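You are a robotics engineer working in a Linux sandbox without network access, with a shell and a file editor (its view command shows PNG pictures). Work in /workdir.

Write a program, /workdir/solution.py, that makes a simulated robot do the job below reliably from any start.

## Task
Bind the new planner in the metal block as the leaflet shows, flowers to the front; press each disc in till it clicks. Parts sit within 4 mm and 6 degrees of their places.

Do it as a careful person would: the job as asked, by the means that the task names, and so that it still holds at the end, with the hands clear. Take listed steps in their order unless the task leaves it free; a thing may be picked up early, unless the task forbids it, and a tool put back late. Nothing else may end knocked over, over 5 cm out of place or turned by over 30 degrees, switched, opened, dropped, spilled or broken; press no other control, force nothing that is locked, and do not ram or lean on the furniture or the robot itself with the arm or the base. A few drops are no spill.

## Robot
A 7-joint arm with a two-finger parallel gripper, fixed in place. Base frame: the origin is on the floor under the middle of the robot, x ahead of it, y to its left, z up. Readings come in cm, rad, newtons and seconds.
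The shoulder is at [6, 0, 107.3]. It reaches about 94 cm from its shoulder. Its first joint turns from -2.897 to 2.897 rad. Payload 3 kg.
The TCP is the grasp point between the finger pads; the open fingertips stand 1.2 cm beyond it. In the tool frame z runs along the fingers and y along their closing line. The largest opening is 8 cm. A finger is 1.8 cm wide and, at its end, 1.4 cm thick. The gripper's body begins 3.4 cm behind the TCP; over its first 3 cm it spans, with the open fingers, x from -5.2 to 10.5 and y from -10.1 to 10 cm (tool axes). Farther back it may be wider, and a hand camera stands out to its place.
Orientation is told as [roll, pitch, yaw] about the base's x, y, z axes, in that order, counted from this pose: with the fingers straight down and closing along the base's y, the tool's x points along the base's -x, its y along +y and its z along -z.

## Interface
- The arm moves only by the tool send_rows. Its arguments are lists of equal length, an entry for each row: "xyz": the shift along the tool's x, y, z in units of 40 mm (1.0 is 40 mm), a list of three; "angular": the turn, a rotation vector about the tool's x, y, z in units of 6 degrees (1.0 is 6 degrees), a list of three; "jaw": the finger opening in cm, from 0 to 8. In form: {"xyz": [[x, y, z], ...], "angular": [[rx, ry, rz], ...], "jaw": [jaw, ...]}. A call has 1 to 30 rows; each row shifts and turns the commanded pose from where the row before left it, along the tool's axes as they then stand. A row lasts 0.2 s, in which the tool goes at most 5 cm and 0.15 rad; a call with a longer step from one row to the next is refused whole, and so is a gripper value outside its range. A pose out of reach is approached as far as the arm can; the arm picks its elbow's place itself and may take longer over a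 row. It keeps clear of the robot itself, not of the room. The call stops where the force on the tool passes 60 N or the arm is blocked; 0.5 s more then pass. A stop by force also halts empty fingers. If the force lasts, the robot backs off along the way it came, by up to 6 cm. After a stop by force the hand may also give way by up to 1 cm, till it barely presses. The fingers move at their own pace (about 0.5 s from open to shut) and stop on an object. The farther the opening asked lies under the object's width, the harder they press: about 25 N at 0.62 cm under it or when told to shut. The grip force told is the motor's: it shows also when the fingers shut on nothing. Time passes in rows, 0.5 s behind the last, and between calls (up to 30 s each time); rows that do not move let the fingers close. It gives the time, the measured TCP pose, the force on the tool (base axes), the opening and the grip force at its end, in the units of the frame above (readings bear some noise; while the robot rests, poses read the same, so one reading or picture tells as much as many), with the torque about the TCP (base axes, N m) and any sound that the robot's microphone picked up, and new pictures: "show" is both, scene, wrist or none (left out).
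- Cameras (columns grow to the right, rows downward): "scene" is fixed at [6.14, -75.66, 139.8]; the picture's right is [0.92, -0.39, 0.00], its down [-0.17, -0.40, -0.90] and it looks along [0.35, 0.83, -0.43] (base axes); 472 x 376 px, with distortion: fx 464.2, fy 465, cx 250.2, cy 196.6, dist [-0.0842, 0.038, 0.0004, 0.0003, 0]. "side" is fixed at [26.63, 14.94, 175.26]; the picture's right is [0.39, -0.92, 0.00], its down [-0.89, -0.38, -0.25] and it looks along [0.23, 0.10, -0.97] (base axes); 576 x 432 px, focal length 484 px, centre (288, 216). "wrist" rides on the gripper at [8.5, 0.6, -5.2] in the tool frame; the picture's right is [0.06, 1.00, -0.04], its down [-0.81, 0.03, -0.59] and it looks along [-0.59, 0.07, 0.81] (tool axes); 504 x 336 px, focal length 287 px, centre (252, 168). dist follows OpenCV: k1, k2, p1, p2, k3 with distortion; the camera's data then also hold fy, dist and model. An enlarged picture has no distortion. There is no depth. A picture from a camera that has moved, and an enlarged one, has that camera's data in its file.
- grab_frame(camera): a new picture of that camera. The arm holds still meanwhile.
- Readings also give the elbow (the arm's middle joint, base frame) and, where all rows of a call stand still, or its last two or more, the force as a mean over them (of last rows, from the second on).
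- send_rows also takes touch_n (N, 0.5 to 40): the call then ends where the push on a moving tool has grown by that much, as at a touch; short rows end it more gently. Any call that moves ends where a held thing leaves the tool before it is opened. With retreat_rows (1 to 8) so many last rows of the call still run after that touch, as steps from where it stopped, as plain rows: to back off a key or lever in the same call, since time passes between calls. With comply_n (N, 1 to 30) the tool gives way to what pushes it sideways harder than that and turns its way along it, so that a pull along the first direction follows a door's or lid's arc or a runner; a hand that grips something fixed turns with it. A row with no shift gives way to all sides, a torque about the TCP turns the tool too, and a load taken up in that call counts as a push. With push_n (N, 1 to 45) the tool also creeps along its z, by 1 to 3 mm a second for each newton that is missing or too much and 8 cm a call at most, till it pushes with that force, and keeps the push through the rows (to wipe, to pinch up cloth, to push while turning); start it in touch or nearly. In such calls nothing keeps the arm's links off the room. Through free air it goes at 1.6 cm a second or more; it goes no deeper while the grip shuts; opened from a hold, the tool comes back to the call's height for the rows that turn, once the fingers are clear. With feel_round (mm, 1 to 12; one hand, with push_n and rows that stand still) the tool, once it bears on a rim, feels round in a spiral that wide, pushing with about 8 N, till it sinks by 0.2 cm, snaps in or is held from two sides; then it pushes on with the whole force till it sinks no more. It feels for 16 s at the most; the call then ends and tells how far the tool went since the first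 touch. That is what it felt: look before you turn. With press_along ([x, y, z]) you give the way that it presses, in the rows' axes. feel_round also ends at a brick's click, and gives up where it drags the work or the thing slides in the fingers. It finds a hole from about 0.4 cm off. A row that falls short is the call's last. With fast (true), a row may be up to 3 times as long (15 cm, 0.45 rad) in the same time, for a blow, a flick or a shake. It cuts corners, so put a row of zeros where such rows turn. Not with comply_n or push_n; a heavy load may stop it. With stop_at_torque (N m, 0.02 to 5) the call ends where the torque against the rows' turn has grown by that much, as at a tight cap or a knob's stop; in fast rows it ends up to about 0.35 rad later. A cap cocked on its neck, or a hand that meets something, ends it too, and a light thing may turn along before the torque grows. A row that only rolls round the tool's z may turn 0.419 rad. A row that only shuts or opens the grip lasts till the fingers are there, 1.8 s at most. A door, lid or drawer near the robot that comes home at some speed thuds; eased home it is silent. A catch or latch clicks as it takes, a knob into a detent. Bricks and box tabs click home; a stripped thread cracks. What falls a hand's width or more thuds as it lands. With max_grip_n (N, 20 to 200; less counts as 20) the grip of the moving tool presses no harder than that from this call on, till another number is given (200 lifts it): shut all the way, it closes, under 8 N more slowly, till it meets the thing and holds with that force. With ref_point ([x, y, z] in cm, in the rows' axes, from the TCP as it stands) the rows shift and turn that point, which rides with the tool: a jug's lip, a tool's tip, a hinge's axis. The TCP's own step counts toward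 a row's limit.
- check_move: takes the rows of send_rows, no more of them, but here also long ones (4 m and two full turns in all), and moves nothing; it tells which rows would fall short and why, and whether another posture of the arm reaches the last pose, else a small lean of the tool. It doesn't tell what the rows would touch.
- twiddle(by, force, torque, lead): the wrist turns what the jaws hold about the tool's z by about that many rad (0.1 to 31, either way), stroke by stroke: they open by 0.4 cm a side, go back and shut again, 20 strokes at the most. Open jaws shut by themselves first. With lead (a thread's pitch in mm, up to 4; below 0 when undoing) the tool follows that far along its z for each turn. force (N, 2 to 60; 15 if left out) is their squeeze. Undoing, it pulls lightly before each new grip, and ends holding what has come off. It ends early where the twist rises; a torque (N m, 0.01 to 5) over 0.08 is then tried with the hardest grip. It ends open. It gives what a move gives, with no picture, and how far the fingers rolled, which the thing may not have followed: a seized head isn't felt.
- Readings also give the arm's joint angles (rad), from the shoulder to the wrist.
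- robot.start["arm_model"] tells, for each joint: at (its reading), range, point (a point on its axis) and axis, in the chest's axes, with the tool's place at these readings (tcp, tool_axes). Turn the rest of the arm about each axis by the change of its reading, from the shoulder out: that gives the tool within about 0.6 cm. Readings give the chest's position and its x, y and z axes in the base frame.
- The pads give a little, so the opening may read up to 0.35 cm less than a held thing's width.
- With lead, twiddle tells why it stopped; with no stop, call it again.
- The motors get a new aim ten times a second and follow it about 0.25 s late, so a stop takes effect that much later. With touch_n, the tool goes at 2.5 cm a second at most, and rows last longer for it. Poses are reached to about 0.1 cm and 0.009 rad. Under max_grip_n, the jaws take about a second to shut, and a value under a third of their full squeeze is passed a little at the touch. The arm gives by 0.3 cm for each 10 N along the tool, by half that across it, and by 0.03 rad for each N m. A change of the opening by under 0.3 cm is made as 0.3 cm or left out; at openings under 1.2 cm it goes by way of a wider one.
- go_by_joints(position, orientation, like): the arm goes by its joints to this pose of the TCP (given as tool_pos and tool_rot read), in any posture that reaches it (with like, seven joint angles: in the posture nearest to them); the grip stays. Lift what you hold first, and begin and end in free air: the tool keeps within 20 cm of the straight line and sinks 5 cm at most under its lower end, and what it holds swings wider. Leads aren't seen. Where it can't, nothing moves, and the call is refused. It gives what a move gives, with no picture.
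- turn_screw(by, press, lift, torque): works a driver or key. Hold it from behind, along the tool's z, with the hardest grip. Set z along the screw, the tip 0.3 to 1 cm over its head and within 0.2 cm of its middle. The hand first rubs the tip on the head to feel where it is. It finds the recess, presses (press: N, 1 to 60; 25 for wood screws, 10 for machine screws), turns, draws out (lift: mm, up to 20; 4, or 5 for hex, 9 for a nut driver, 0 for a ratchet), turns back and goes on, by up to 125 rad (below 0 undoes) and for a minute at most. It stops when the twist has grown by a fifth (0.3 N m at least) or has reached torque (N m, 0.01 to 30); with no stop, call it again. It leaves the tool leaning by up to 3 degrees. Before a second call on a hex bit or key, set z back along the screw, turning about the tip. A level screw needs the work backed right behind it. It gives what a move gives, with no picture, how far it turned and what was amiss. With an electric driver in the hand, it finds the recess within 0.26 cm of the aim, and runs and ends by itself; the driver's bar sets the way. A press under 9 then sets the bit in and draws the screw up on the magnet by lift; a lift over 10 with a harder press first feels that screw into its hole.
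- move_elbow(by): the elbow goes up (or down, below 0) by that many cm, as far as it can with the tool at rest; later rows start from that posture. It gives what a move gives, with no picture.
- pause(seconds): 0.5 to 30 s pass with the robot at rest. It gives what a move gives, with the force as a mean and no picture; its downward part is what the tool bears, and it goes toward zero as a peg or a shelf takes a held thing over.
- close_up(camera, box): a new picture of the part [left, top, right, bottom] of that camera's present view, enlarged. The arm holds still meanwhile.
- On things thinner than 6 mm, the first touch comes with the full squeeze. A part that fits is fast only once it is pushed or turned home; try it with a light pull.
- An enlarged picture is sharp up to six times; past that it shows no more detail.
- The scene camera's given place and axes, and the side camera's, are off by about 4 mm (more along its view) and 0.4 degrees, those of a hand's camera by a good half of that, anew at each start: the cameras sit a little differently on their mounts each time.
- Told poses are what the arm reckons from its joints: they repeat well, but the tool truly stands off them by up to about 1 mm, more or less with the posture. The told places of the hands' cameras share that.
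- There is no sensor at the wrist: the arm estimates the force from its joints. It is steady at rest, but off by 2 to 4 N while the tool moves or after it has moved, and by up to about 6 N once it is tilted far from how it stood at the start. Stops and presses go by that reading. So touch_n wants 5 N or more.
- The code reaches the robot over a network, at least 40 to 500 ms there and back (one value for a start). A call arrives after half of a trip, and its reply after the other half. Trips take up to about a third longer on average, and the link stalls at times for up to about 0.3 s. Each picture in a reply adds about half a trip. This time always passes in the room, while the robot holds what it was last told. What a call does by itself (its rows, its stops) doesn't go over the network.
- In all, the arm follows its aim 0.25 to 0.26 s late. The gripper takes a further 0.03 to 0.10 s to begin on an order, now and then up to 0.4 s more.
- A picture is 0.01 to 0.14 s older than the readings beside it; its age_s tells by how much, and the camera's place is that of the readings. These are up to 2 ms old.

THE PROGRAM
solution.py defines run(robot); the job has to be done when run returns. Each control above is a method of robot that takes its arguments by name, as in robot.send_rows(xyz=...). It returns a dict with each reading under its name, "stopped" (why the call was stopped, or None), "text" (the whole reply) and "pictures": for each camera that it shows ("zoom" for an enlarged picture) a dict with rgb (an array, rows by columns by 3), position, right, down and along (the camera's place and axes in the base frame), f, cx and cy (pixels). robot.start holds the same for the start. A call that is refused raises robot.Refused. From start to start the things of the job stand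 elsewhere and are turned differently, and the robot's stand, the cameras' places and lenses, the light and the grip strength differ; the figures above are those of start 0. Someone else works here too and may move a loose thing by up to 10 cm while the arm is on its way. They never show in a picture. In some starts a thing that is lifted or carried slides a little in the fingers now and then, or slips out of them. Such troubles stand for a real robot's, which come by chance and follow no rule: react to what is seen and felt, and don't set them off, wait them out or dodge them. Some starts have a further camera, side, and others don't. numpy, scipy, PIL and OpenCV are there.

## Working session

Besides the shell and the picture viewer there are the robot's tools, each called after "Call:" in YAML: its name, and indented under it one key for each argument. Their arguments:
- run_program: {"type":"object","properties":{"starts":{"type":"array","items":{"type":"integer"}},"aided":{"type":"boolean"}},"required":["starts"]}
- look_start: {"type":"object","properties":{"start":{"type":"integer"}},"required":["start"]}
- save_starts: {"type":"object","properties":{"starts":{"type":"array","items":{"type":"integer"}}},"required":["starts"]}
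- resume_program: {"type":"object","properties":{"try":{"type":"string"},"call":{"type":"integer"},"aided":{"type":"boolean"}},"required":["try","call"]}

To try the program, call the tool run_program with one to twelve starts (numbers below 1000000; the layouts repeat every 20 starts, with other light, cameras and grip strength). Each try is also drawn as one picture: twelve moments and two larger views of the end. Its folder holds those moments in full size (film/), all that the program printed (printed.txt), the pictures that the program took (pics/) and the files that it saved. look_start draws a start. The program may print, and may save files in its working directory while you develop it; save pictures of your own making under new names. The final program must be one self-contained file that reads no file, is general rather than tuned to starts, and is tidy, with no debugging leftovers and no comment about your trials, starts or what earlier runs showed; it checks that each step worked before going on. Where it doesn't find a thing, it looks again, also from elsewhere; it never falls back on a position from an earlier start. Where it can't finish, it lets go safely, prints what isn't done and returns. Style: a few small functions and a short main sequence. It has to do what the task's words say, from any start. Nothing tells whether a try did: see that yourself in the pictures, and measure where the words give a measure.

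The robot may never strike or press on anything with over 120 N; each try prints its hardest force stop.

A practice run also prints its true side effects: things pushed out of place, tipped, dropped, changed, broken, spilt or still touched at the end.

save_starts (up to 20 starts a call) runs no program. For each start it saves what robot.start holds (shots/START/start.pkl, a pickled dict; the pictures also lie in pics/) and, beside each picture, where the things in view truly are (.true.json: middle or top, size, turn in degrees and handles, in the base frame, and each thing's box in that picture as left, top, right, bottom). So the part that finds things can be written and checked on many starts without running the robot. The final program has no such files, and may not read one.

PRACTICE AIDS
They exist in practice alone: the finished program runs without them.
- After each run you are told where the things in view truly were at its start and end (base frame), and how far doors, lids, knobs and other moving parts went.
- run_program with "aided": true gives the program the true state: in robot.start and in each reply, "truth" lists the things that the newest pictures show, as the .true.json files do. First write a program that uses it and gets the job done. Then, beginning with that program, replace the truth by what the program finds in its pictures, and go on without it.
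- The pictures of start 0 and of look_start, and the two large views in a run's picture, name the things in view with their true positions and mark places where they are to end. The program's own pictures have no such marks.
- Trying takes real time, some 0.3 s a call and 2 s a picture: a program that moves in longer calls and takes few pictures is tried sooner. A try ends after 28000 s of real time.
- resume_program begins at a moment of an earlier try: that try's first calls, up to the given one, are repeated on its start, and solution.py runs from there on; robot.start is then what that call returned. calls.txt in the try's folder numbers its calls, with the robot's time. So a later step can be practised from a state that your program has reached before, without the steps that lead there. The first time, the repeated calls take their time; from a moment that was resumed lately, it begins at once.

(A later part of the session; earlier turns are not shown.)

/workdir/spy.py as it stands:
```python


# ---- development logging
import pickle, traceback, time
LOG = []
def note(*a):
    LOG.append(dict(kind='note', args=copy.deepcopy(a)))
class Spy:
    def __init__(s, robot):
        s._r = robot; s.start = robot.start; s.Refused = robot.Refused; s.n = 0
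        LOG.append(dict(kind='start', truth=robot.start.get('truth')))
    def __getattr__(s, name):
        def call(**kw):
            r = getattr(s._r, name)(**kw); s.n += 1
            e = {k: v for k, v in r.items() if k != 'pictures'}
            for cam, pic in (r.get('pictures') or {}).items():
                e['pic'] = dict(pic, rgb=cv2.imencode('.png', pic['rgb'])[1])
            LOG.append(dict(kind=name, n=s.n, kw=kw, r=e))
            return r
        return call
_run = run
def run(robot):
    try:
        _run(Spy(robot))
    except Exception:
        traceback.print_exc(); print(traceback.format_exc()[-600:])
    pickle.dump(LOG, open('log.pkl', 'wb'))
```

```bash
cd /workdir && ls && cat build.sh
```

```text
an.py
build.sh
cal.pkl
dev.py
ds.py
dv.py
e1.py
e10.py
e11.py
e12.py
e13.py
e14.py
e15.py
e16.py
e2.py
e3.py
e4.py
e5.py
e6.py
e7.py
e8.py
e9.py
ed1.py
ed2.py
ed20.py
ed21.py
ed3.py
ed4.py
ed5.py
ed6.py
ed7.py
edlib.py
ev.py
fit0.py
h1.py
h2.py
keep.py
lib0.py
mk.py
mont.py
p1.py
p1_025.py
p1_028.py
p1_031.py
p1_036.py
p1_039.py
p1_042.py
p1_044.py
p1_045.py
p1_047.py
p1_049.py
p1_old.py
p2.py
p2_025.py
p2_028.py
p2_031.py
p2_036.py
p2_039.py
p2_042.py
p2_044.py
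p2_045.py
p2_047.py
p2_049.py
pics
pics.py
res.py
runs
sh.sh
shots
show.py
solution.py
spy.py
st.py
start0
t1.py
t10.py
t11.py
t12.py
t13.py
t14.py
t15.py
t16.py
t17.py
t18.py
t19.py
t2.py
t20.py
t21.py
t22.py
t23.py
t24.py
t25.py
t26.py
t27.py
t28.py
t29.py
t3.py
t30.py
t31.py
t32.py
t33.py
t34.py
t35.py
t36.py
t37.py
t38.py
t39.py
t4.py
t40.py
t41.py
t42.py
t43.py
t44.py
t45.py
t46.py
t47.py
t48.py
t49.py
t5.py
t50.py
t51.py
t52.py
t53.py
t54.py
t55.py
t56.py
t57.py
t58.py
t6.py
t7.py
t8.py
t9.py
v
#!/bin/sh
# build.sh dev|final
if [ "$1" = final ]; then cat p1.py p2.py | grep -v '#D$' > solution.py; else cat p1.py p2.py spy.py > solution.py; fi
cat p1.py p2.py spy.py > dev.py
python3 -c "import solution"
```

```bash
cd /workdir && cat p2.py
```

```text
# ---------------------------------------------------------------- the arm

SHOULDER = np.array([6.0, 0.0, 107.3])
ARM_LENGTH = 71.5                         # from the shoulder to the wrist, nearly stretched
TOOL_AXES = np.diag([-1.0, 1.0, -1.0])    # in the hand's forward, left and up
FINGERTIPS = -1.2 * UP                    # from the TCP
HAND = np.r_[grid(0, [-10, -7, -4, 4, 7, 10]), grid([-10, -6], 0)]   # its body and camera, seen from above
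LOAD = grid([-9.7, 9.7], [-0.3, 0.3], [-12, 0.7])   # the corners of what it may hold
OPEN = 8.0
MOUNT_SLACK = [0.25, 0.25, 0.35, 0.005, 0.005, 0.005]   # how far the camera's told place and axes may be off


class Mishap(Exception):
    """A step went wrong and may be tried again."""


class Trouble(Exception):
    """The job can't go on."""


def azimuth(point):
    return np.arctan2(point[Y] - SHOULDER[Y], point[X] - SHOULDER[X])


def radius(point):
    return np.hypot(*(point[:2] - SHOULDER[:2]))


def twist(point, yaw):
    """How far the last joint stands from the middle of its range."""
    return wrap(yaw - azimuth(point) - np.pi / 4)


def easier(point, yaw):
    """This yaw or its opposite, whichever twists the wrist less."""
    return min((yaw, yaw + np.pi), key=lambda yaw: abs(twist(point, yaw)))


def hand_axes(attitude):
    """Forward, left and up of the hand, for its tilt about x and y and its yaw."""
    return Rotation.from_rotvec(attitude * [1, 1, 0]).as_matrix() @ turn(attitude[Z])


def stance(point, yaw, at, pitch):
    """The TCP and attitude that bring the hand's point `at` to `point`; it leans only as reach demands."""
    outward = heading(azimuth(point))
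    yaw = azimuth(point) + np.pi / 4 + twist(point, yaw)
    for lean in np.arange(0, 1.2, 0.003):
        attitude = pitch * heading(yaw + np.pi / 2) - lean * np.cross(UP, outward) + yaw * UP
        axes = hand_axes(attitude)
        tcp = point[:3] - axes @ at
        aside = np.cross(axes[:, Z], np.cross(tcp - SHOULDER, axes[:, Z]))
        wrist = tcp + 20.7 * axes[:, Z] - 8.8 * aside / np.linalg.norm(aside)
        if np.linalg.norm(wrist - SHOULDER) < ARM_LENGTH:
            break
    return tcp, attitude


class Arm:
    """Moves in base coordinates. A point `at` of the hand is [forward, left, up] from the TCP."""

    def __init__(self, robot):
        self.robot = robot
        self.jaw = OPEN
        self.taken_at = None                  # TCP and yaw where the thing in the fingers was gripped
        self.snaps = self.pops = 0            # how often a disc was heard to click in, and to come loose
        self.mount, self.white = np.zeros(6), np.ones(3)
        self.read(robot.start)
        self.eye = (robot.start["pictures"]["wrist"]["position"] - self.tcp) @ self.axes
        self.safe_height = SHOULDER[Z]

    def listen(self, reply):
        heard = str(reply.get("heard"))
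        self.snaps += heard.count("snap") + heard.count("click")
        self.pops += heard.count("pop")
        return reply

    def read(self, reply):
        self.reply = self.listen(reply)
        self.tcp = np.array(reply["tool_pos"], float)
        self.axes = Rotation.from_euler("xyz", reply["tool_rot"]).as_matrix()
        tilt = np.cross(UP, self.axes[:, Z]) / np.sinc(np.arccos(min(self.axes[Z, Z], 1)) / np.pi)
        level = hand_axes(tilt).T @ self.axes
        joints = reply["joint angles"]
        wound = joints[0] + joints[2] - joints[6]
        self.attitude = tilt + UP * (wound + wrap(np.arctan2(level[Y, X], level[X, X]) - wound))

    def send(self, stances, **options):
        """Runs through these (TCP, hand axes), a row each."""
        steps = list(zip([(self.tcp, self.axes), *stances], stances))
        self.read(self.robot.send_rows(
            xyz=[(TOOL_AXES @ a.T @ (q - p) / 4).tolist() for (p, a), (q, _) in steps],
            angular=[(TOOL_AXES @ Rotation.from_matrix(a.T @ b).as_rotvec(degrees=True) / 6).tolist()
                     for (_, a), (_, b) in steps],
            jaw=[self.jaw] * len(steps), **options))
        if self.taken_at and self.reply["width"] < self.jaw + 0.1:
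            self.taken_at = None
            raise Mishap("it slipped from the fingers")

    def go(self, point, yaw, at=(0, 0, 0), pitch=0.0, step=4.5, **options):
        """Goes straight there. Tells whether a touch ended the move."""
        tcp, attitude = stance(point, yaw, at, pitch)
        if abs(wrap(attitude[Z] - self.attitude[Z])) < 0.2:
            attitude[Z] = self.attitude[Z] + wrap(attitude[Z] - self.attitude[Z])
        while True:
            distance, angle = np.linalg.norm(tcp - self.tcp), np.linalg.norm(attitude - self.attitude)
            count = int(max(distance / step, angle / 0.13)) + 1
            path = zip(np.linspace(self.tcp, tcp, count + 1), np.linspace(self.attitude, attitude, count + 1))
            self.send([(p, hand_axes(a)) for p, a in path][1:31], **options)
            if count <= 30 or self.reply["stopped"]:
                return bool(self.reply["stopped"])

    def rise(self):
        if self.tcp[Z] < self.safe_height - 0.5:
            self.go(np.r_[self.tcp[:2], self.safe_height], self.attitude[Z])

    def untwist(self):
        """Brings the elbow, which drifts aside over many moves, back into the arm's plane."""
        joints = np.array(self.reply["joint angles"])
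        if abs(joints[2]) > 0.5:
            joints[[0, 2, 4, 6]] = azimuth(self.tcp), 0, 0, azimuth(self.tcp) - self.attitude[Z]
            with suppress(self.robot.Refused):
                self.read(self.robot.go_by_joints(
                    position=self.reply["tool_pos"], orientation=self.reply["tool_rot"], like=joints.tolist()))

    def travel(self, point, yaw, at=(0, 0, 0), pitch=0.0):
        """Goes there over everything on the table."""
        tcp, _ = stance(point, yaw, at, pitch)
        self.rise()
        if tcp[Z] < self.safe_height - 0.5:
            self.go(np.r_[tcp[:2], self.safe_height], yaw)
        self.go(point, yaw, at, pitch)

    def settle(self, point, yaw, at):
        """Works off the last millimetre by which the hand's point `at` misses its aim."""
        aim = stance(point, yaw, at, 0.0)[1][Z]
        for _ in range(8):
            miss = point[:3] - self.tcp - self.axes @ at
            askew = wrap(aim - self.attitude[Z])
            along, across, up = abs(miss @ self.axes) + [0, 4.5 * abs(askew), 0]
            off = max(0.92 * along, across, up / 8)
            if not 0.055 < off < 0.6:
                break
            self.send([(self.tcp + 0.8 * miss, self.axes @ turn(0.8 * askew))])
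        note("settled", miss @ self.axes, askew)  #D
        if off > 0.3:
            raise Mishap("the hand did not get there")

    def grip(self, *openings, **options):
        for self.jaw in map(float, openings):
            self.send([(self.tcp, self.axes)] * 2, **options)

    def check_hold(self, narrowest, widest):
        if not narrowest < self.reply["width"] < widest:
            self.release(widest + 0.9)
            raise Mishap("the fingers missed it")
        self.taken_at = self.tcp, self.attitude[Z]

    def pinch(self):
        """Shuts on a thin thing, the last of the way from rest so as not to strike it."""
        self.grip(0.7, 0.33, 0)
        if self.reply["grasp_force"] < 18:
            self.grip(0.8, 0)
        self.check_hold(0.1, 0.8)

    def release(self, *openings):
        self.taken_at = None
        self.grip(*openings, max_grip_n=200)

    def put_back(self):
        """Sets what the fingers may hold down where it was taken."""
        if self.taken_at:
            tcp, yaw = self.taken_at
            with suppress(Mishap):
                self.travel(tcp + 5 * UP, yaw)
                self.settle(tcp + 5 * UP, yaw, np.zeros(3))
                self.go(tcp, yaw, step=0.2, touch_n=9)
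            self.release(self.reply["width"] + 1.3)

    def look(self):
        reply = self.listen(self.robot.grab_frame(camera="wrist"))
        return View(reply["pictures"]["wrist"], self.mount, self.white)

    def view(self, point, yaw, at=(0, 0, 0), pitch=0.0):
        """A picture from there, or with as much of that yaw as the wrist allows."""
        self.travel(point, yaw - twist(point, yaw) + np.clip(twist(point, yaw), -2.6, 2.6), at, pitch)
        return self.look()

    def view_past_load(self, *where):
        view = self.view(*where)
        return view.without(self.tcp + LOAD @ self.axes.T)


# ---------------------------------------------------------------- finding things

class Bench:
    """Where the things on the table are."""

    def __init__(self, arm):
        self.arm = arm
        self.table, self.scale = 74.0, 1.0    # rough, till the block is measured
        self.block = self.rack = self.holder = None
        self.rack_drawn = 0.0                 # how far the rack has been drawn closer
        self.filled = []                      # the notches that have a disc
        self.overview = []

    def along_holder(self):
        """The hand's yaw along the holder: toward the block if the wrist allows, so that it has room to lean back."""
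        holder, way = self.holder, (self.block - self.holder)[:3]
        return max(holder[YAW] + np.r_[0, np.pi], key=lambda yaw: way @ heading(yaw) - twist(holder, yaw) ** 4)

    def guesses(self, what, last, spot, least, nearest=42):
        """Likely poses of a thing: where it was, where the overview shows it, then from new overviews."""
        if last is not None:
            yield last
        for reach, first in ((0, 0), (52, -5), (58, -22)):
            if reach:
                sweep = np.radians(np.arange(first, 120, 35))[::1 if azimuth(self.arm.tcp) < 0.8 else -1]
                self.overview = [self.arm.view(SHOULDER + reach * heading(yaw) + 17 * UP, yaw, pitch=0.35)
                                 for yaw in sweep]
            score, pose = best((score, pose) for score, pose in map(spot, self.overview)
                               if score > least and nearest < radius(pose) < 90)
            note("guess", what, reach, score, pose)  #D
            if score:
                yield np.r_[pose[:SCALE], self.scale]
        raise Trouble(f"the {what} was not found")

    def circle_block(self, pose):
        """Views from all sides, and among them those of the block's -y and +y flanks."""
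        steep, level = [], {}
        for quarter in sorted((-1, 0, 1, 2), key=lambda k: twist(pose, pose[YAW] + k * np.pi / 2)):
            yaw = pose[YAW] + quarter * np.pi / 2
            if quarter % 2:
                steep.append(self.arm.view(pose, yaw, (8, 0, -26), 0.6))
            level[quarter] = self.arm.view(pose, yaw, (4 * (quarter % 2), 0, -13))
        return [*steep, *level.values()], (level[1], level[-1])

    def feel_top(self, pose):
        """The block's pose with the height that the shut fingertips feel."""
        arm, top, yaw = self.arm, place(pose, [0, 3.2, 0]), easier(pose, pose[YAW])
        arm.jaw = 0.0
        arm.travel(top + 2 * UP, yaw, FINGERTIPS)
        arm.go(top - UP, yaw, FINGERTIPS, step=0.15, touch_n=8)
        higher = (arm.tcp + arm.axes @ FINGERTIPS - top)[Z]
        note("felt", higher, top[Z])  #D
        arm.rise()
        return shifted(pose, higher * UP) if abs(higher) < 0.6 else pose

    def measure_block(self):
        """Finds the block's pose and front, and from it the table's height, the camera's mount and its white."""
        arm = self.arm
        for pose in self.guesses("block", None, lambda view: spot_block(view, self.table), 0.5):
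            views, flanks = self.circle_block(pose)
            sights = [(view, BLOCK_OUTLINE) for view in views]
            arm.mount[:] = 0
            _, pose = fit(sights, pose, [2, 2, 2, 0.1, 0, 0.05], (24, 16))
            share, pose = fit(sights, pose, [1, 1, 1, 0.05, 0, 0.05], (16, 8, 4, 2, 2), MOUNT_SLACK)
            front, back = (label_brightness(view, pose, side) for view, side in zip(flanks, (-1, 1)))
            note("block", share, pose, arm.mount, {-1: front, 1: back})  #D
            if share > 0.6 and abs(front - back) > 0.12:
                break
        _, pose = fit(sights, self.feel_top(pose), [1, 1, 0, 0.05, 0, 0.05], mount_slack=MOUNT_SLACK)
        note("block", share, pose, arm.mount, {-1: front, 1: back})  #D
        pose[YAW] += np.pi * (back < front)
        self.block, self.scale = pose, pose[SCALE]
        self.table = pose[Z] - BLOCK[Z] * self.scale
        grey = np.array([view.colour(pose, grid(np.arange(-9, 10), [-3.2, 3.2])) for view in views])
        arm.white = np.median(grey / grey.mean(1, keepdims=True), 0)
        note("white", arm.white)  #D
        self.overview = [view.altered(rgb=view.rgb / arm.white) for view in self.overview]
        arm.safe_height = self.table + 29

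    def spot_rack(self, view):
        area, pose = spot_rack(view, self.table, self.block)
        if area > 0.08:
            tops = np.r_[pose[:2], self.table + 13 * self.scale, 0, 0, self.scale]
            score, edge = best(notched_edges(view, tops, COVER, np.radians(np.arange(0, 180, 2))))
            if score > 0.25:
                return area + score, np.r_[pose[:2], self.table, edge[YAW:]]
        return 0, None

    def find_pages(self, name):
        """The pages in the rack: this one, and those that come after it."""
        names = list(PAGE_HUES)[list(PAGE_HUES).index(name):]
        for rack in self.guesses(name, self.rack, self.spot_rack, 0):
            rack[YAW] = azimuth(rack) - np.pi / 2 + wrap(rack[YAW] + np.pi / 2 - azimuth(rack), np.pi)
            for distance in (8, 15):
                pages = read_rack(self.arm.view(rack, rack[YAW] + np.pi / 2, (distance, 0, -32)), rack, names)
                self.arm.untwist()
                if name in pages:
                    self.rack = np.mean(list(pages.values()), 0)
                    self.rack[Z] = self.table
                    return pages

    def moved(self, pose):
        """Whether this pose of the block is another than the known one."""
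        return np.abs(place(pose, STACK) - place(self.block, STACK)).max() > 0.3

    def check_block(self, yaw):
        """Makes sure that the block still stands where it did, else finds it anew. The hand comes at this yaw."""
        arm, guess = self.arm, self.block
        aside = -3.7 * (arm.eye[Y] + arm.mount[X])   # a held page then hides only the slots
        share, pose = fit_block([arm.view_past_load(guess, yaw, (5, aside, guess[Z] - arm.safe_height))], guess)
        note("check block", share, (pose - self.block)[:3] @ turn(pose[YAW]), pose[YAW] - self.block[YAW])  #D
        if share > 0.6 and not self.moved(pose):
            return
        for height in (28, 28, 32, 28, 30):
            views = [arm.view_past_load(guess, guess[YAW] + side * np.pi / 2, (8, 0, -height), 0.6)
                     for side in (-1, 1)]
            share, pose = fit_block(views, spot_moved_block(views, self.block))
            note("refind", share, pose)  #D
            if share > 0.75 and np.linalg.norm(pose[:2] - guess[:2]) < 2:
< truncated lines 315-342 >
... note("flat", share, guess, disc)  #D
            if share > 0.7:
                return disc

    def crowding(self, point, yaw):
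        """How much the block and the holder are in the way of the hand down there."""
        hand = point[:3] + HAND @ turn(yaw).T
        near = [np.exp(-gaps(*box, hand)).sum() for box in ((self.block, BLOCK), (self.holder, HOLDER))]
        return np.dot(near, (3, 1)) + 0.05 * abs(twist(point, yaw))


# ---------------------------------------------------------------- pages

PAGE_GRIP = 0.7 * UP                      # a page's top, from the TCP
UPRIGHT_REACH = 79.5                      # with the fingers straight down
NUDGES = ((0, 0), (0, 0), (0, 0.13), (0, -0.13), (0.25, 0), (-0.25, 0),   # along and across a slot, in turn
          (0, 0.26), (0, -0.26), (0.5, 0), (-0.5, 0))


def straddle(arm, top, yaw, at):
    """Lowers the open fingers round a thing till its top is at the hand's point `at`."""
    if arm.go(top, yaw, at, step=0.5, touch_n=9):
        raise Mishap("the fingers met something")


def slide_rack(arm, bench, page, distance):
    """Slides the rack away from the robot (or closer, below 0), with the fingers loosely round this page."""
    yaw = easier(page, page[YAW])
    arm.jaw = 2.4
    arm.travel(page, yaw, -4 * UP)
    straddle(arm, page, yaw, PAGE_GRIP)
    arm.grip(0.7)
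    arm.go(shifted(page, [0, distance + 0.5 * np.sign(distance), 0]), yaw, PAGE_GRIP, step=0.4, touch_n=15)
    arm.grip(3.4)
    arm.rise()
    bench.rack_drawn -= distance
    bench.rack = shifted(bench.rack, [0, distance, 0])


def reach_page(arm, bench, name):
    """The page's pose. A rack too far for the upright hand is drawn closer, and goes back with its last page."""
    for _ in range(3):
        arm.jaw = OPEN
        pages = bench.find_pages(name)
        page, farthest = pages[name], max(map(radius, pages.values()))
        room = (UPRIGHT_REACH - 1 - farthest) / max(np.sin(azimuth(page) - page[YAW]), 0.6)
        distance = min(room, bench.rack_drawn)
        if radius(page) < UPRIGHT_REACH and (name != "front cover" or distance < 1.5):
            return page
        slide_rack(arm, bench, min(pages.values(), key=radius), distance)
    raise Mishap("the rack would not slide")


def face_page(arm, size, rough):
    """A close view of a page's face, and its pose. The notches repeat, so the next ones are compared too."""
    front = arm.view(rough, rough[YAW] + np.pi / 2, (6, 0, -11))
    _, page = fit_face(front, size, rough, NOTCHES[2:5])
    share, page = fit_face(front, size, page, NOTCHES[2:5])
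    front.share = share  #D
    if share < 0.5:
        raise Mishap("it was not where it had been seen")
    return front, page


def take_page(arm, bench, name):
    """Lifts the page out of the rack. Returns its foot in the hand, and the hand's turn against the block."""
    size, block = page_size(name), bench.block
    front, page = face_page(arm, size, reach_page(arm, bench, name))
    ways = [(twist(page, page[YAW] + taken) ** 8 + twist(block, block[YAW] + placed) ** 8, taken, placed)
            for taken, placed in product((0, np.pi), repeat=2)
            if name != "front cover" or (taken == placed) == shows_flowers(front, page)]
    _, taken, placed = min(ways)              # the way that twists the wrist least
    arm.jaw = 2.4
    arm.travel(page, page[YAW] + taken, -7 * UP)
    sights = [(front, page_face(size)), (arm.look(), page_top(size))]
    share, page = fit(sights, page, [0.5, 0.5, 0.2, 0.02, 0, 0], (4, 2, 2))
    note("edge", front.share, share, page)  #D
    if share < 0.2:
        raise Mishap("it was not where it had been seen")
    yaw, drop = page[YAW] + taken, size[Z] * bench.scale * UP
    straddle(arm, page, yaw, PAGE_GRIP)
    arm.settle(page[:3] - drop, yaw, PAGE_GRIP - drop)
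    arm.pinch()
    foot = (page[:3] - drop - arm.tcp) @ arm.axes * [1, 0, 1]
    arm.go(arm.tcp + 3.6 * UP, yaw, step=1)
    return foot, placed


def insert_page(arm, bench, slot, foot, placed):
    """Lowers the page into its slot till the fingers near the other pages, and lets it slide home."""
    bench.check_block(bench.block[YAW] + placed)
    yaw, depth = bench.block[YAW] + placed, -foot[Z] - SPINE * bench.scale - 1.45
    arm.travel(place(bench.block, [0, -3.2, 3]), yaw, foot)
    for along, across in NUDGES:
        mouth = place(bench.block, [along, slot + across, 0])
        arm.go(mouth + 2.2 * UP, yaw, foot, step=1)
        arm.settle(mouth + 2.2 * UP, yaw, foot)
        note('over')  #D
        if not arm.go(mouth + 0.4 * UP, yaw, foot, step=0.2, touch_n=9):
            arm.settle(mouth + 0.4 * UP, yaw, foot)
            arm.go(mouth - depth * UP, yaw, foot, step=0.2, touch_n=9)
        note("sunk", mouth[Z] - arm.tcp[Z] - foot[Z], depth)  #D
        if arm.tcp[Z] + foot[Z] < mouth[Z] - depth + 0.3:
            return arm.release(1.5, 4)
    raise Mishap("it did not enter its slot")


def page_is_seated(arm, bench, name, slot):
    """Looks, if need be from two places, whether this page stands at home in its slot."""
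    size, home = page_size(name), shifted(bench.block, [0, slot, SPINE])
    arm.rise()
    arm.jaw = OPEN
    for at in ((5, 0, -12), (5, 1.3, -8)):
        view = arm.view(home, home[YAW] + np.pi / 2, at)
        share, pose = fit_face(view, size, home, acrosses=(-0.3, 0, 0.3))
        note("seated", name, share, pose - home, page_name(view, size, pose))  #D
        if share > 0.58 and np.linalg.norm(pose - home) < 0.7 and page_name(view, size, pose) == name:
            return name != "front cover" or shows_flowers(view, pose)
    return False


def bind_page(arm, bench, name, slot):
    for _ in range(4):
        try:
            insert_page(arm, bench, slot, *take_page(arm, bench, name))
        except Mishap as mishap:
            print(f"The {name}: {mishap}.")
            arm.put_back()
        if page_is_seated(arm, bench, name, slot):
            return
    raise Trouble(f"the {name} is not in its slot")


# ---------------------------------------------------------------- a fallen disc

TIPPING_PITCH = 0.38                      # the hand leans over the holder
UPRIGHT_PITCH = -0.68                     # a disc that was tipped there then stands upright


def take_by_rim(arm, bench):
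    """Lifts a disc that lies flat, so lightly that it can pivot in the fingers. Returns its middle in the hand."""
    disc, size = bench.find_flat_disc(), DISC * bench.scale
    arm.jaw = size + 1
    for yaw in sorted(azimuth(disc) + np.arange(-1.6, 3.3, 0.3), key=lambda yaw: bench.crowding(disc, yaw))[:6:2]:
        arm.travel(disc, yaw, -20 * UP)
        if not arm.go(disc, yaw, FINGERTIPS - UP, step=0.5, touch_n=8):
            break
    else:
        raise Trouble("a fallen disc lies out of the hand's reach")
    arm.settle(disc, yaw, FINGERTIPS - UP)
    arm.go(disc, yaw, FINGERTIPS + 2 * UP, step=0.15, touch_n=7)
    arm.grip(size - 1.4, max_grip_n=20)
    arm.check_hold(size - 0.6, size + 0.2)
    middle = np.r_[(disc[:3] - arm.tcp) @ arm.axes[:, X], 0, FINGERTIPS[Z] + 0.25]
    note("rim", 0, middle)  #D
    arm.go(arm.tcp + 3 * UP, yaw, step=1)
    return middle


def tip_up(arm, bench, middle):
    """Sets the held disc's edge on a corner of the holder, and sinks till its other edge rests on the table."""
    along = bench.along_holder()
    corners = [(bench.holder[:3] + turn(along) @ np.multiply(HOLDER, [-1, side, 0]) * bench.scale / 2,
                along - side * np.pi / 4) for side in (-1, 1)]
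    corner, yaw = min(corners, key=lambda corner: bench.crowding(*corner))
    beside = corner - 1.35 * bench.scale * heading(yaw)
    arm.travel(beside + 2 * UP, yaw, middle, TIPPING_PITCH)
    arm.settle(beside + 2 * UP, yaw, middle)
    note("tip")  #D
    arm.go(beside - 1.2 * UP, yaw, middle, TIPPING_PITCH, step=0.15, touch_n=30)
    note("upright")  #D
    arm.go(beside + 4 * UP, yaw, middle, TIPPING_PITCH, step=1)


def return_to_holder(arm, bench, middle):
    seat, yaw = bench.find_seat("empty"), bench.along_holder()
    arm.travel(place(seat, [0, 0, 6]), yaw, middle, UPRIGHT_PITCH)
    for along in (0, 0.12, -0.12, 0.24, -0.24, 0.36, -0.36):
        point = seat[:3] + along * heading(yaw)
        arm.go(point + 1.9 * UP, yaw, middle, UPRIGHT_PITCH, step=1)
        arm.settle(point + 1.9 * UP, yaw, middle)
        note("reseat", along)  #D
        if not arm.go(point + 0.5 * UP, yaw, middle, UPRIGHT_PITCH, step=0.1, touch_n=6):
            return arm.release(5.6)
    raise Mishap("it did not enter the holder")


def reach_disc(arm, bench, colour):
    """The seat of a disc of this colour. If the holder has none, a fallen one is stood back in it."""
    for _ in range(3):
        arm.rise()
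        arm.jaw = OPEN
        with suppress(Trouble):
            return bench.find_seat(colour)
        middle = take_by_rim(arm, bench)
        tip_up(arm, bench, middle)
        return_to_holder(arm, bench, middle)
    raise Mishap("it did not stay in the holder")


# ---------------------------------------------------------------- discs

DISC_GRIP = 0.15 * UP                     # a disc's top, from the TCP
PRESSES = ((0, 32), (0, 46), (0.15, 46), (-0.15, 46), (0.3, 46), (-0.3, 46))   # cm aside and newtons, in turn


def take_disc(arm, bench, colour):
    """Lifts a disc of this colour out of the holder. Returns its middle in the hand."""
    seat = reach_disc(arm, bench, colour)
    yaw = seat[YAW] + np.pi / 2
    face = arm.view(seat, easier(seat, seat[YAW]), (4, 0, -14))
    share, disc = fit([(face, DISC_FLANKS)], seat, [0.2, 0.2, 0, 0, 0, 0], (5, 3, 2))
    rolled = np.clip((disc - seat)[:3] @ heading(yaw), -0.3, 0.3) * (share > 0.5)
    note("rolled", share, rolled, disc)  #D
    top = place(seat, [0, rolled, DISC / 2])
    arm.jaw = 1.7
    arm.travel(top, yaw, -6 * UP)
    sight = silhouette(arm.look(), bench.holder, HOLDER)
    share, _ = fit([sight], bench.holder, [0.2, 0.2, 0.1, 0.01, 0, 0], (3, 2))
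    note("pre disc", share)  #D
    if share < 0.4:
        raise Mishap("the holder was not where it had been seen")
    straddle(arm, top, yaw, DISC_GRIP)
    arm.settle(top, yaw, DISC_GRIP)
    arm.pinch()
    middle = (top - DISC / 2 * bench.scale * UP - arm.tcp) @ arm.axes * [1, 0, 1]
    arm.go(arm.tcp + 3 * UP, yaw, step=1)
    return middle


def push(arm, force):
    """One short push straight down, and off. The arm gives upward and outward, so the stroke slants inward."""
    give = (0.01 + 0.0008 * radius(arm.tcp)) * UP + 0.015 * heading(azimuth(arm.tcp))
    arm.send([(arm.tcp - part / 3 * force * give, arm.axes) for part in (1, 2, 3)])
    load = np.clip(arm.reply["contact_force"][Z], 0, force)
    note("load", arm.reply["contact_force"][Z])  #D
    arm.send([(arm.tcp + part / 3 * load * give, arm.axes) for part in (1, 2, 3)])


def press(arm, point, yaw, at, force):
    """Sets the hand's point `at` down there, and pushes unless it has clicked. Returns how much higher it ends."""
    snaps = arm.snaps
    arm.go(point + 2.6 * UP, yaw, at, step=1)
    arm.settle(point + 2.6 * UP, yaw, at)
    if arm.go(point - 0.8 * UP, yaw, at, step=0.15, touch_n=8) and arm.snaps == snaps:
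        note("touch", False, arm.tcp + arm.axes @ at - point)  #D
        push(arm, force)
        note("press", arm.snaps > snaps, 0, force)  #D
    else:  #D
        note("touch", arm.snaps > snaps, arm.tcp + arm.axes @ at - point)  #D
    return (arm.tcp + arm.axes @ at - point)[Z]


def insert_disc(arm, bench, notch, middle):
    """Presses the held disc into its notch, but never so hard that it would slide up and jam in the fingers."""
    yaw = easier(bench.block, bench.block[YAW] + np.pi / 2) - bench.block[YAW]
    bench.check_block(bench.block[YAW] + yaw)
    home, yaw = place(bench.block, [notch, 0, SPINE + DISC_RISE]), bench.block[YAW] + yaw
    arm.travel(home + 4 * UP, yaw, middle)
    if press(arm, home, yaw, middle, min(28, 0.9 * arm.reply["grasp_force"])) > 1:
        raise Mishap("it did not enter its notch")
    arm.release(1.0)
    bench.filled.append(notch)
    arm.go(home + 4 * UP, yaw, FINGERTIPS, step=1)


def centre_disc(arm, bench, notch, aside=0.0):
    """Shuts the jaws nearly onto a disc's rim: a loose one rolls to the middle, a fast one rights leaning pages."""
    middle, yaw = place(bench.block, [notch, aside, SPINE + DISC_RISE]), easier(bench.block, bench.block[YAW])
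    arm.jaw, at = 7.0, FINGERTIPS + 0.5 * UP
    arm.travel(middle + 4 * UP, yaw, at)
    straddle(arm, middle, yaw, at)
    arm.settle(middle, yaw, at)
    arm.grip(DISC * bench.scale + 0.12, 6)
    arm.go(middle + 4 * UP, yaw, at, step=1)
    return middle + DISC / 2 * bench.scale * UP, yaw


def secure_discs(arm, bench):
    """Presses with the shut fingertips if the last disc has not clicked in, or if any has come loose again."""
    suspects = bench.filled[::-1] if arm.pops else bench.filled[-1:]
    for (aside, force), notch in product(PRESSES, suspects):
        if arm.snaps - arm.pops < len(bench.filled):
            note("fingertips")  #D
            if notch != bench.filled[0]:
                centre_disc(arm, bench, bench.filled[0])
            top, yaw = centre_disc(arm, bench, notch, aside)
            arm.grip(0)
            if press(arm, top, yaw, FINGERTIPS, force) < -0.5:
                bench.filled.remove(notch)
                raise Mishap("it fell out of its notch")
            arm.rise()
    if arm.snaps - arm.pops < len(bench.filled):
        raise Mishap("it did not click in")


def bind_disc(arm, bench, colour, notch):
    for _ in range(6):
        try:
            if notch not in bench.filled:
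                insert_disc(arm, bench, notch, take_disc(arm, bench, colour))
            secure_discs(arm, bench)
            if len(bench.filled) == len(DISCS):
                centre_disc(arm, bench, 0)
            return secure_discs(arm, bench)
        except Mishap as mishap:
            print(f"A {colour} disc: {mishap}.")
            arm.put_back()
    raise Trouble(f"a {colour} disc is not fast in its notch")


# ---------------------------------------------------------------- the job

def run(robot):
    arm = Arm(robot)
    bench = Bench(arm)
    pages, discs = list(zip(PAGE_HUES, SLOTS)), DISCS
    try:
        bench.measure_block()
        while pages:
            note("PAGE", pages[0][0])  #D
            bind_page(arm, bench, *pages[0])
            del pages[0]
        while discs := [disc for disc in DISCS if disc[1] not in bench.filled]:
            note("DISC", *discs[0])  #D
            bind_disc(arm, bench, *discs[0])
    except (Trouble, robot.Refused) as trouble:
        left = [name for name, _ in pages] + [f"{colour} disc" for colour, _ in discs]
        print(f"Stopped: {trouble}. Not done: {', '.join(left)}.")
        arm.put_back()
    arm.rise()
    arm.jaw = arm.jaw and OPEN  #D
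    arm.view(bench.block, easier(bench.block, bench.block[YAW] + np.pi / 2), (8, 0, -28), 0.6)  #D
```

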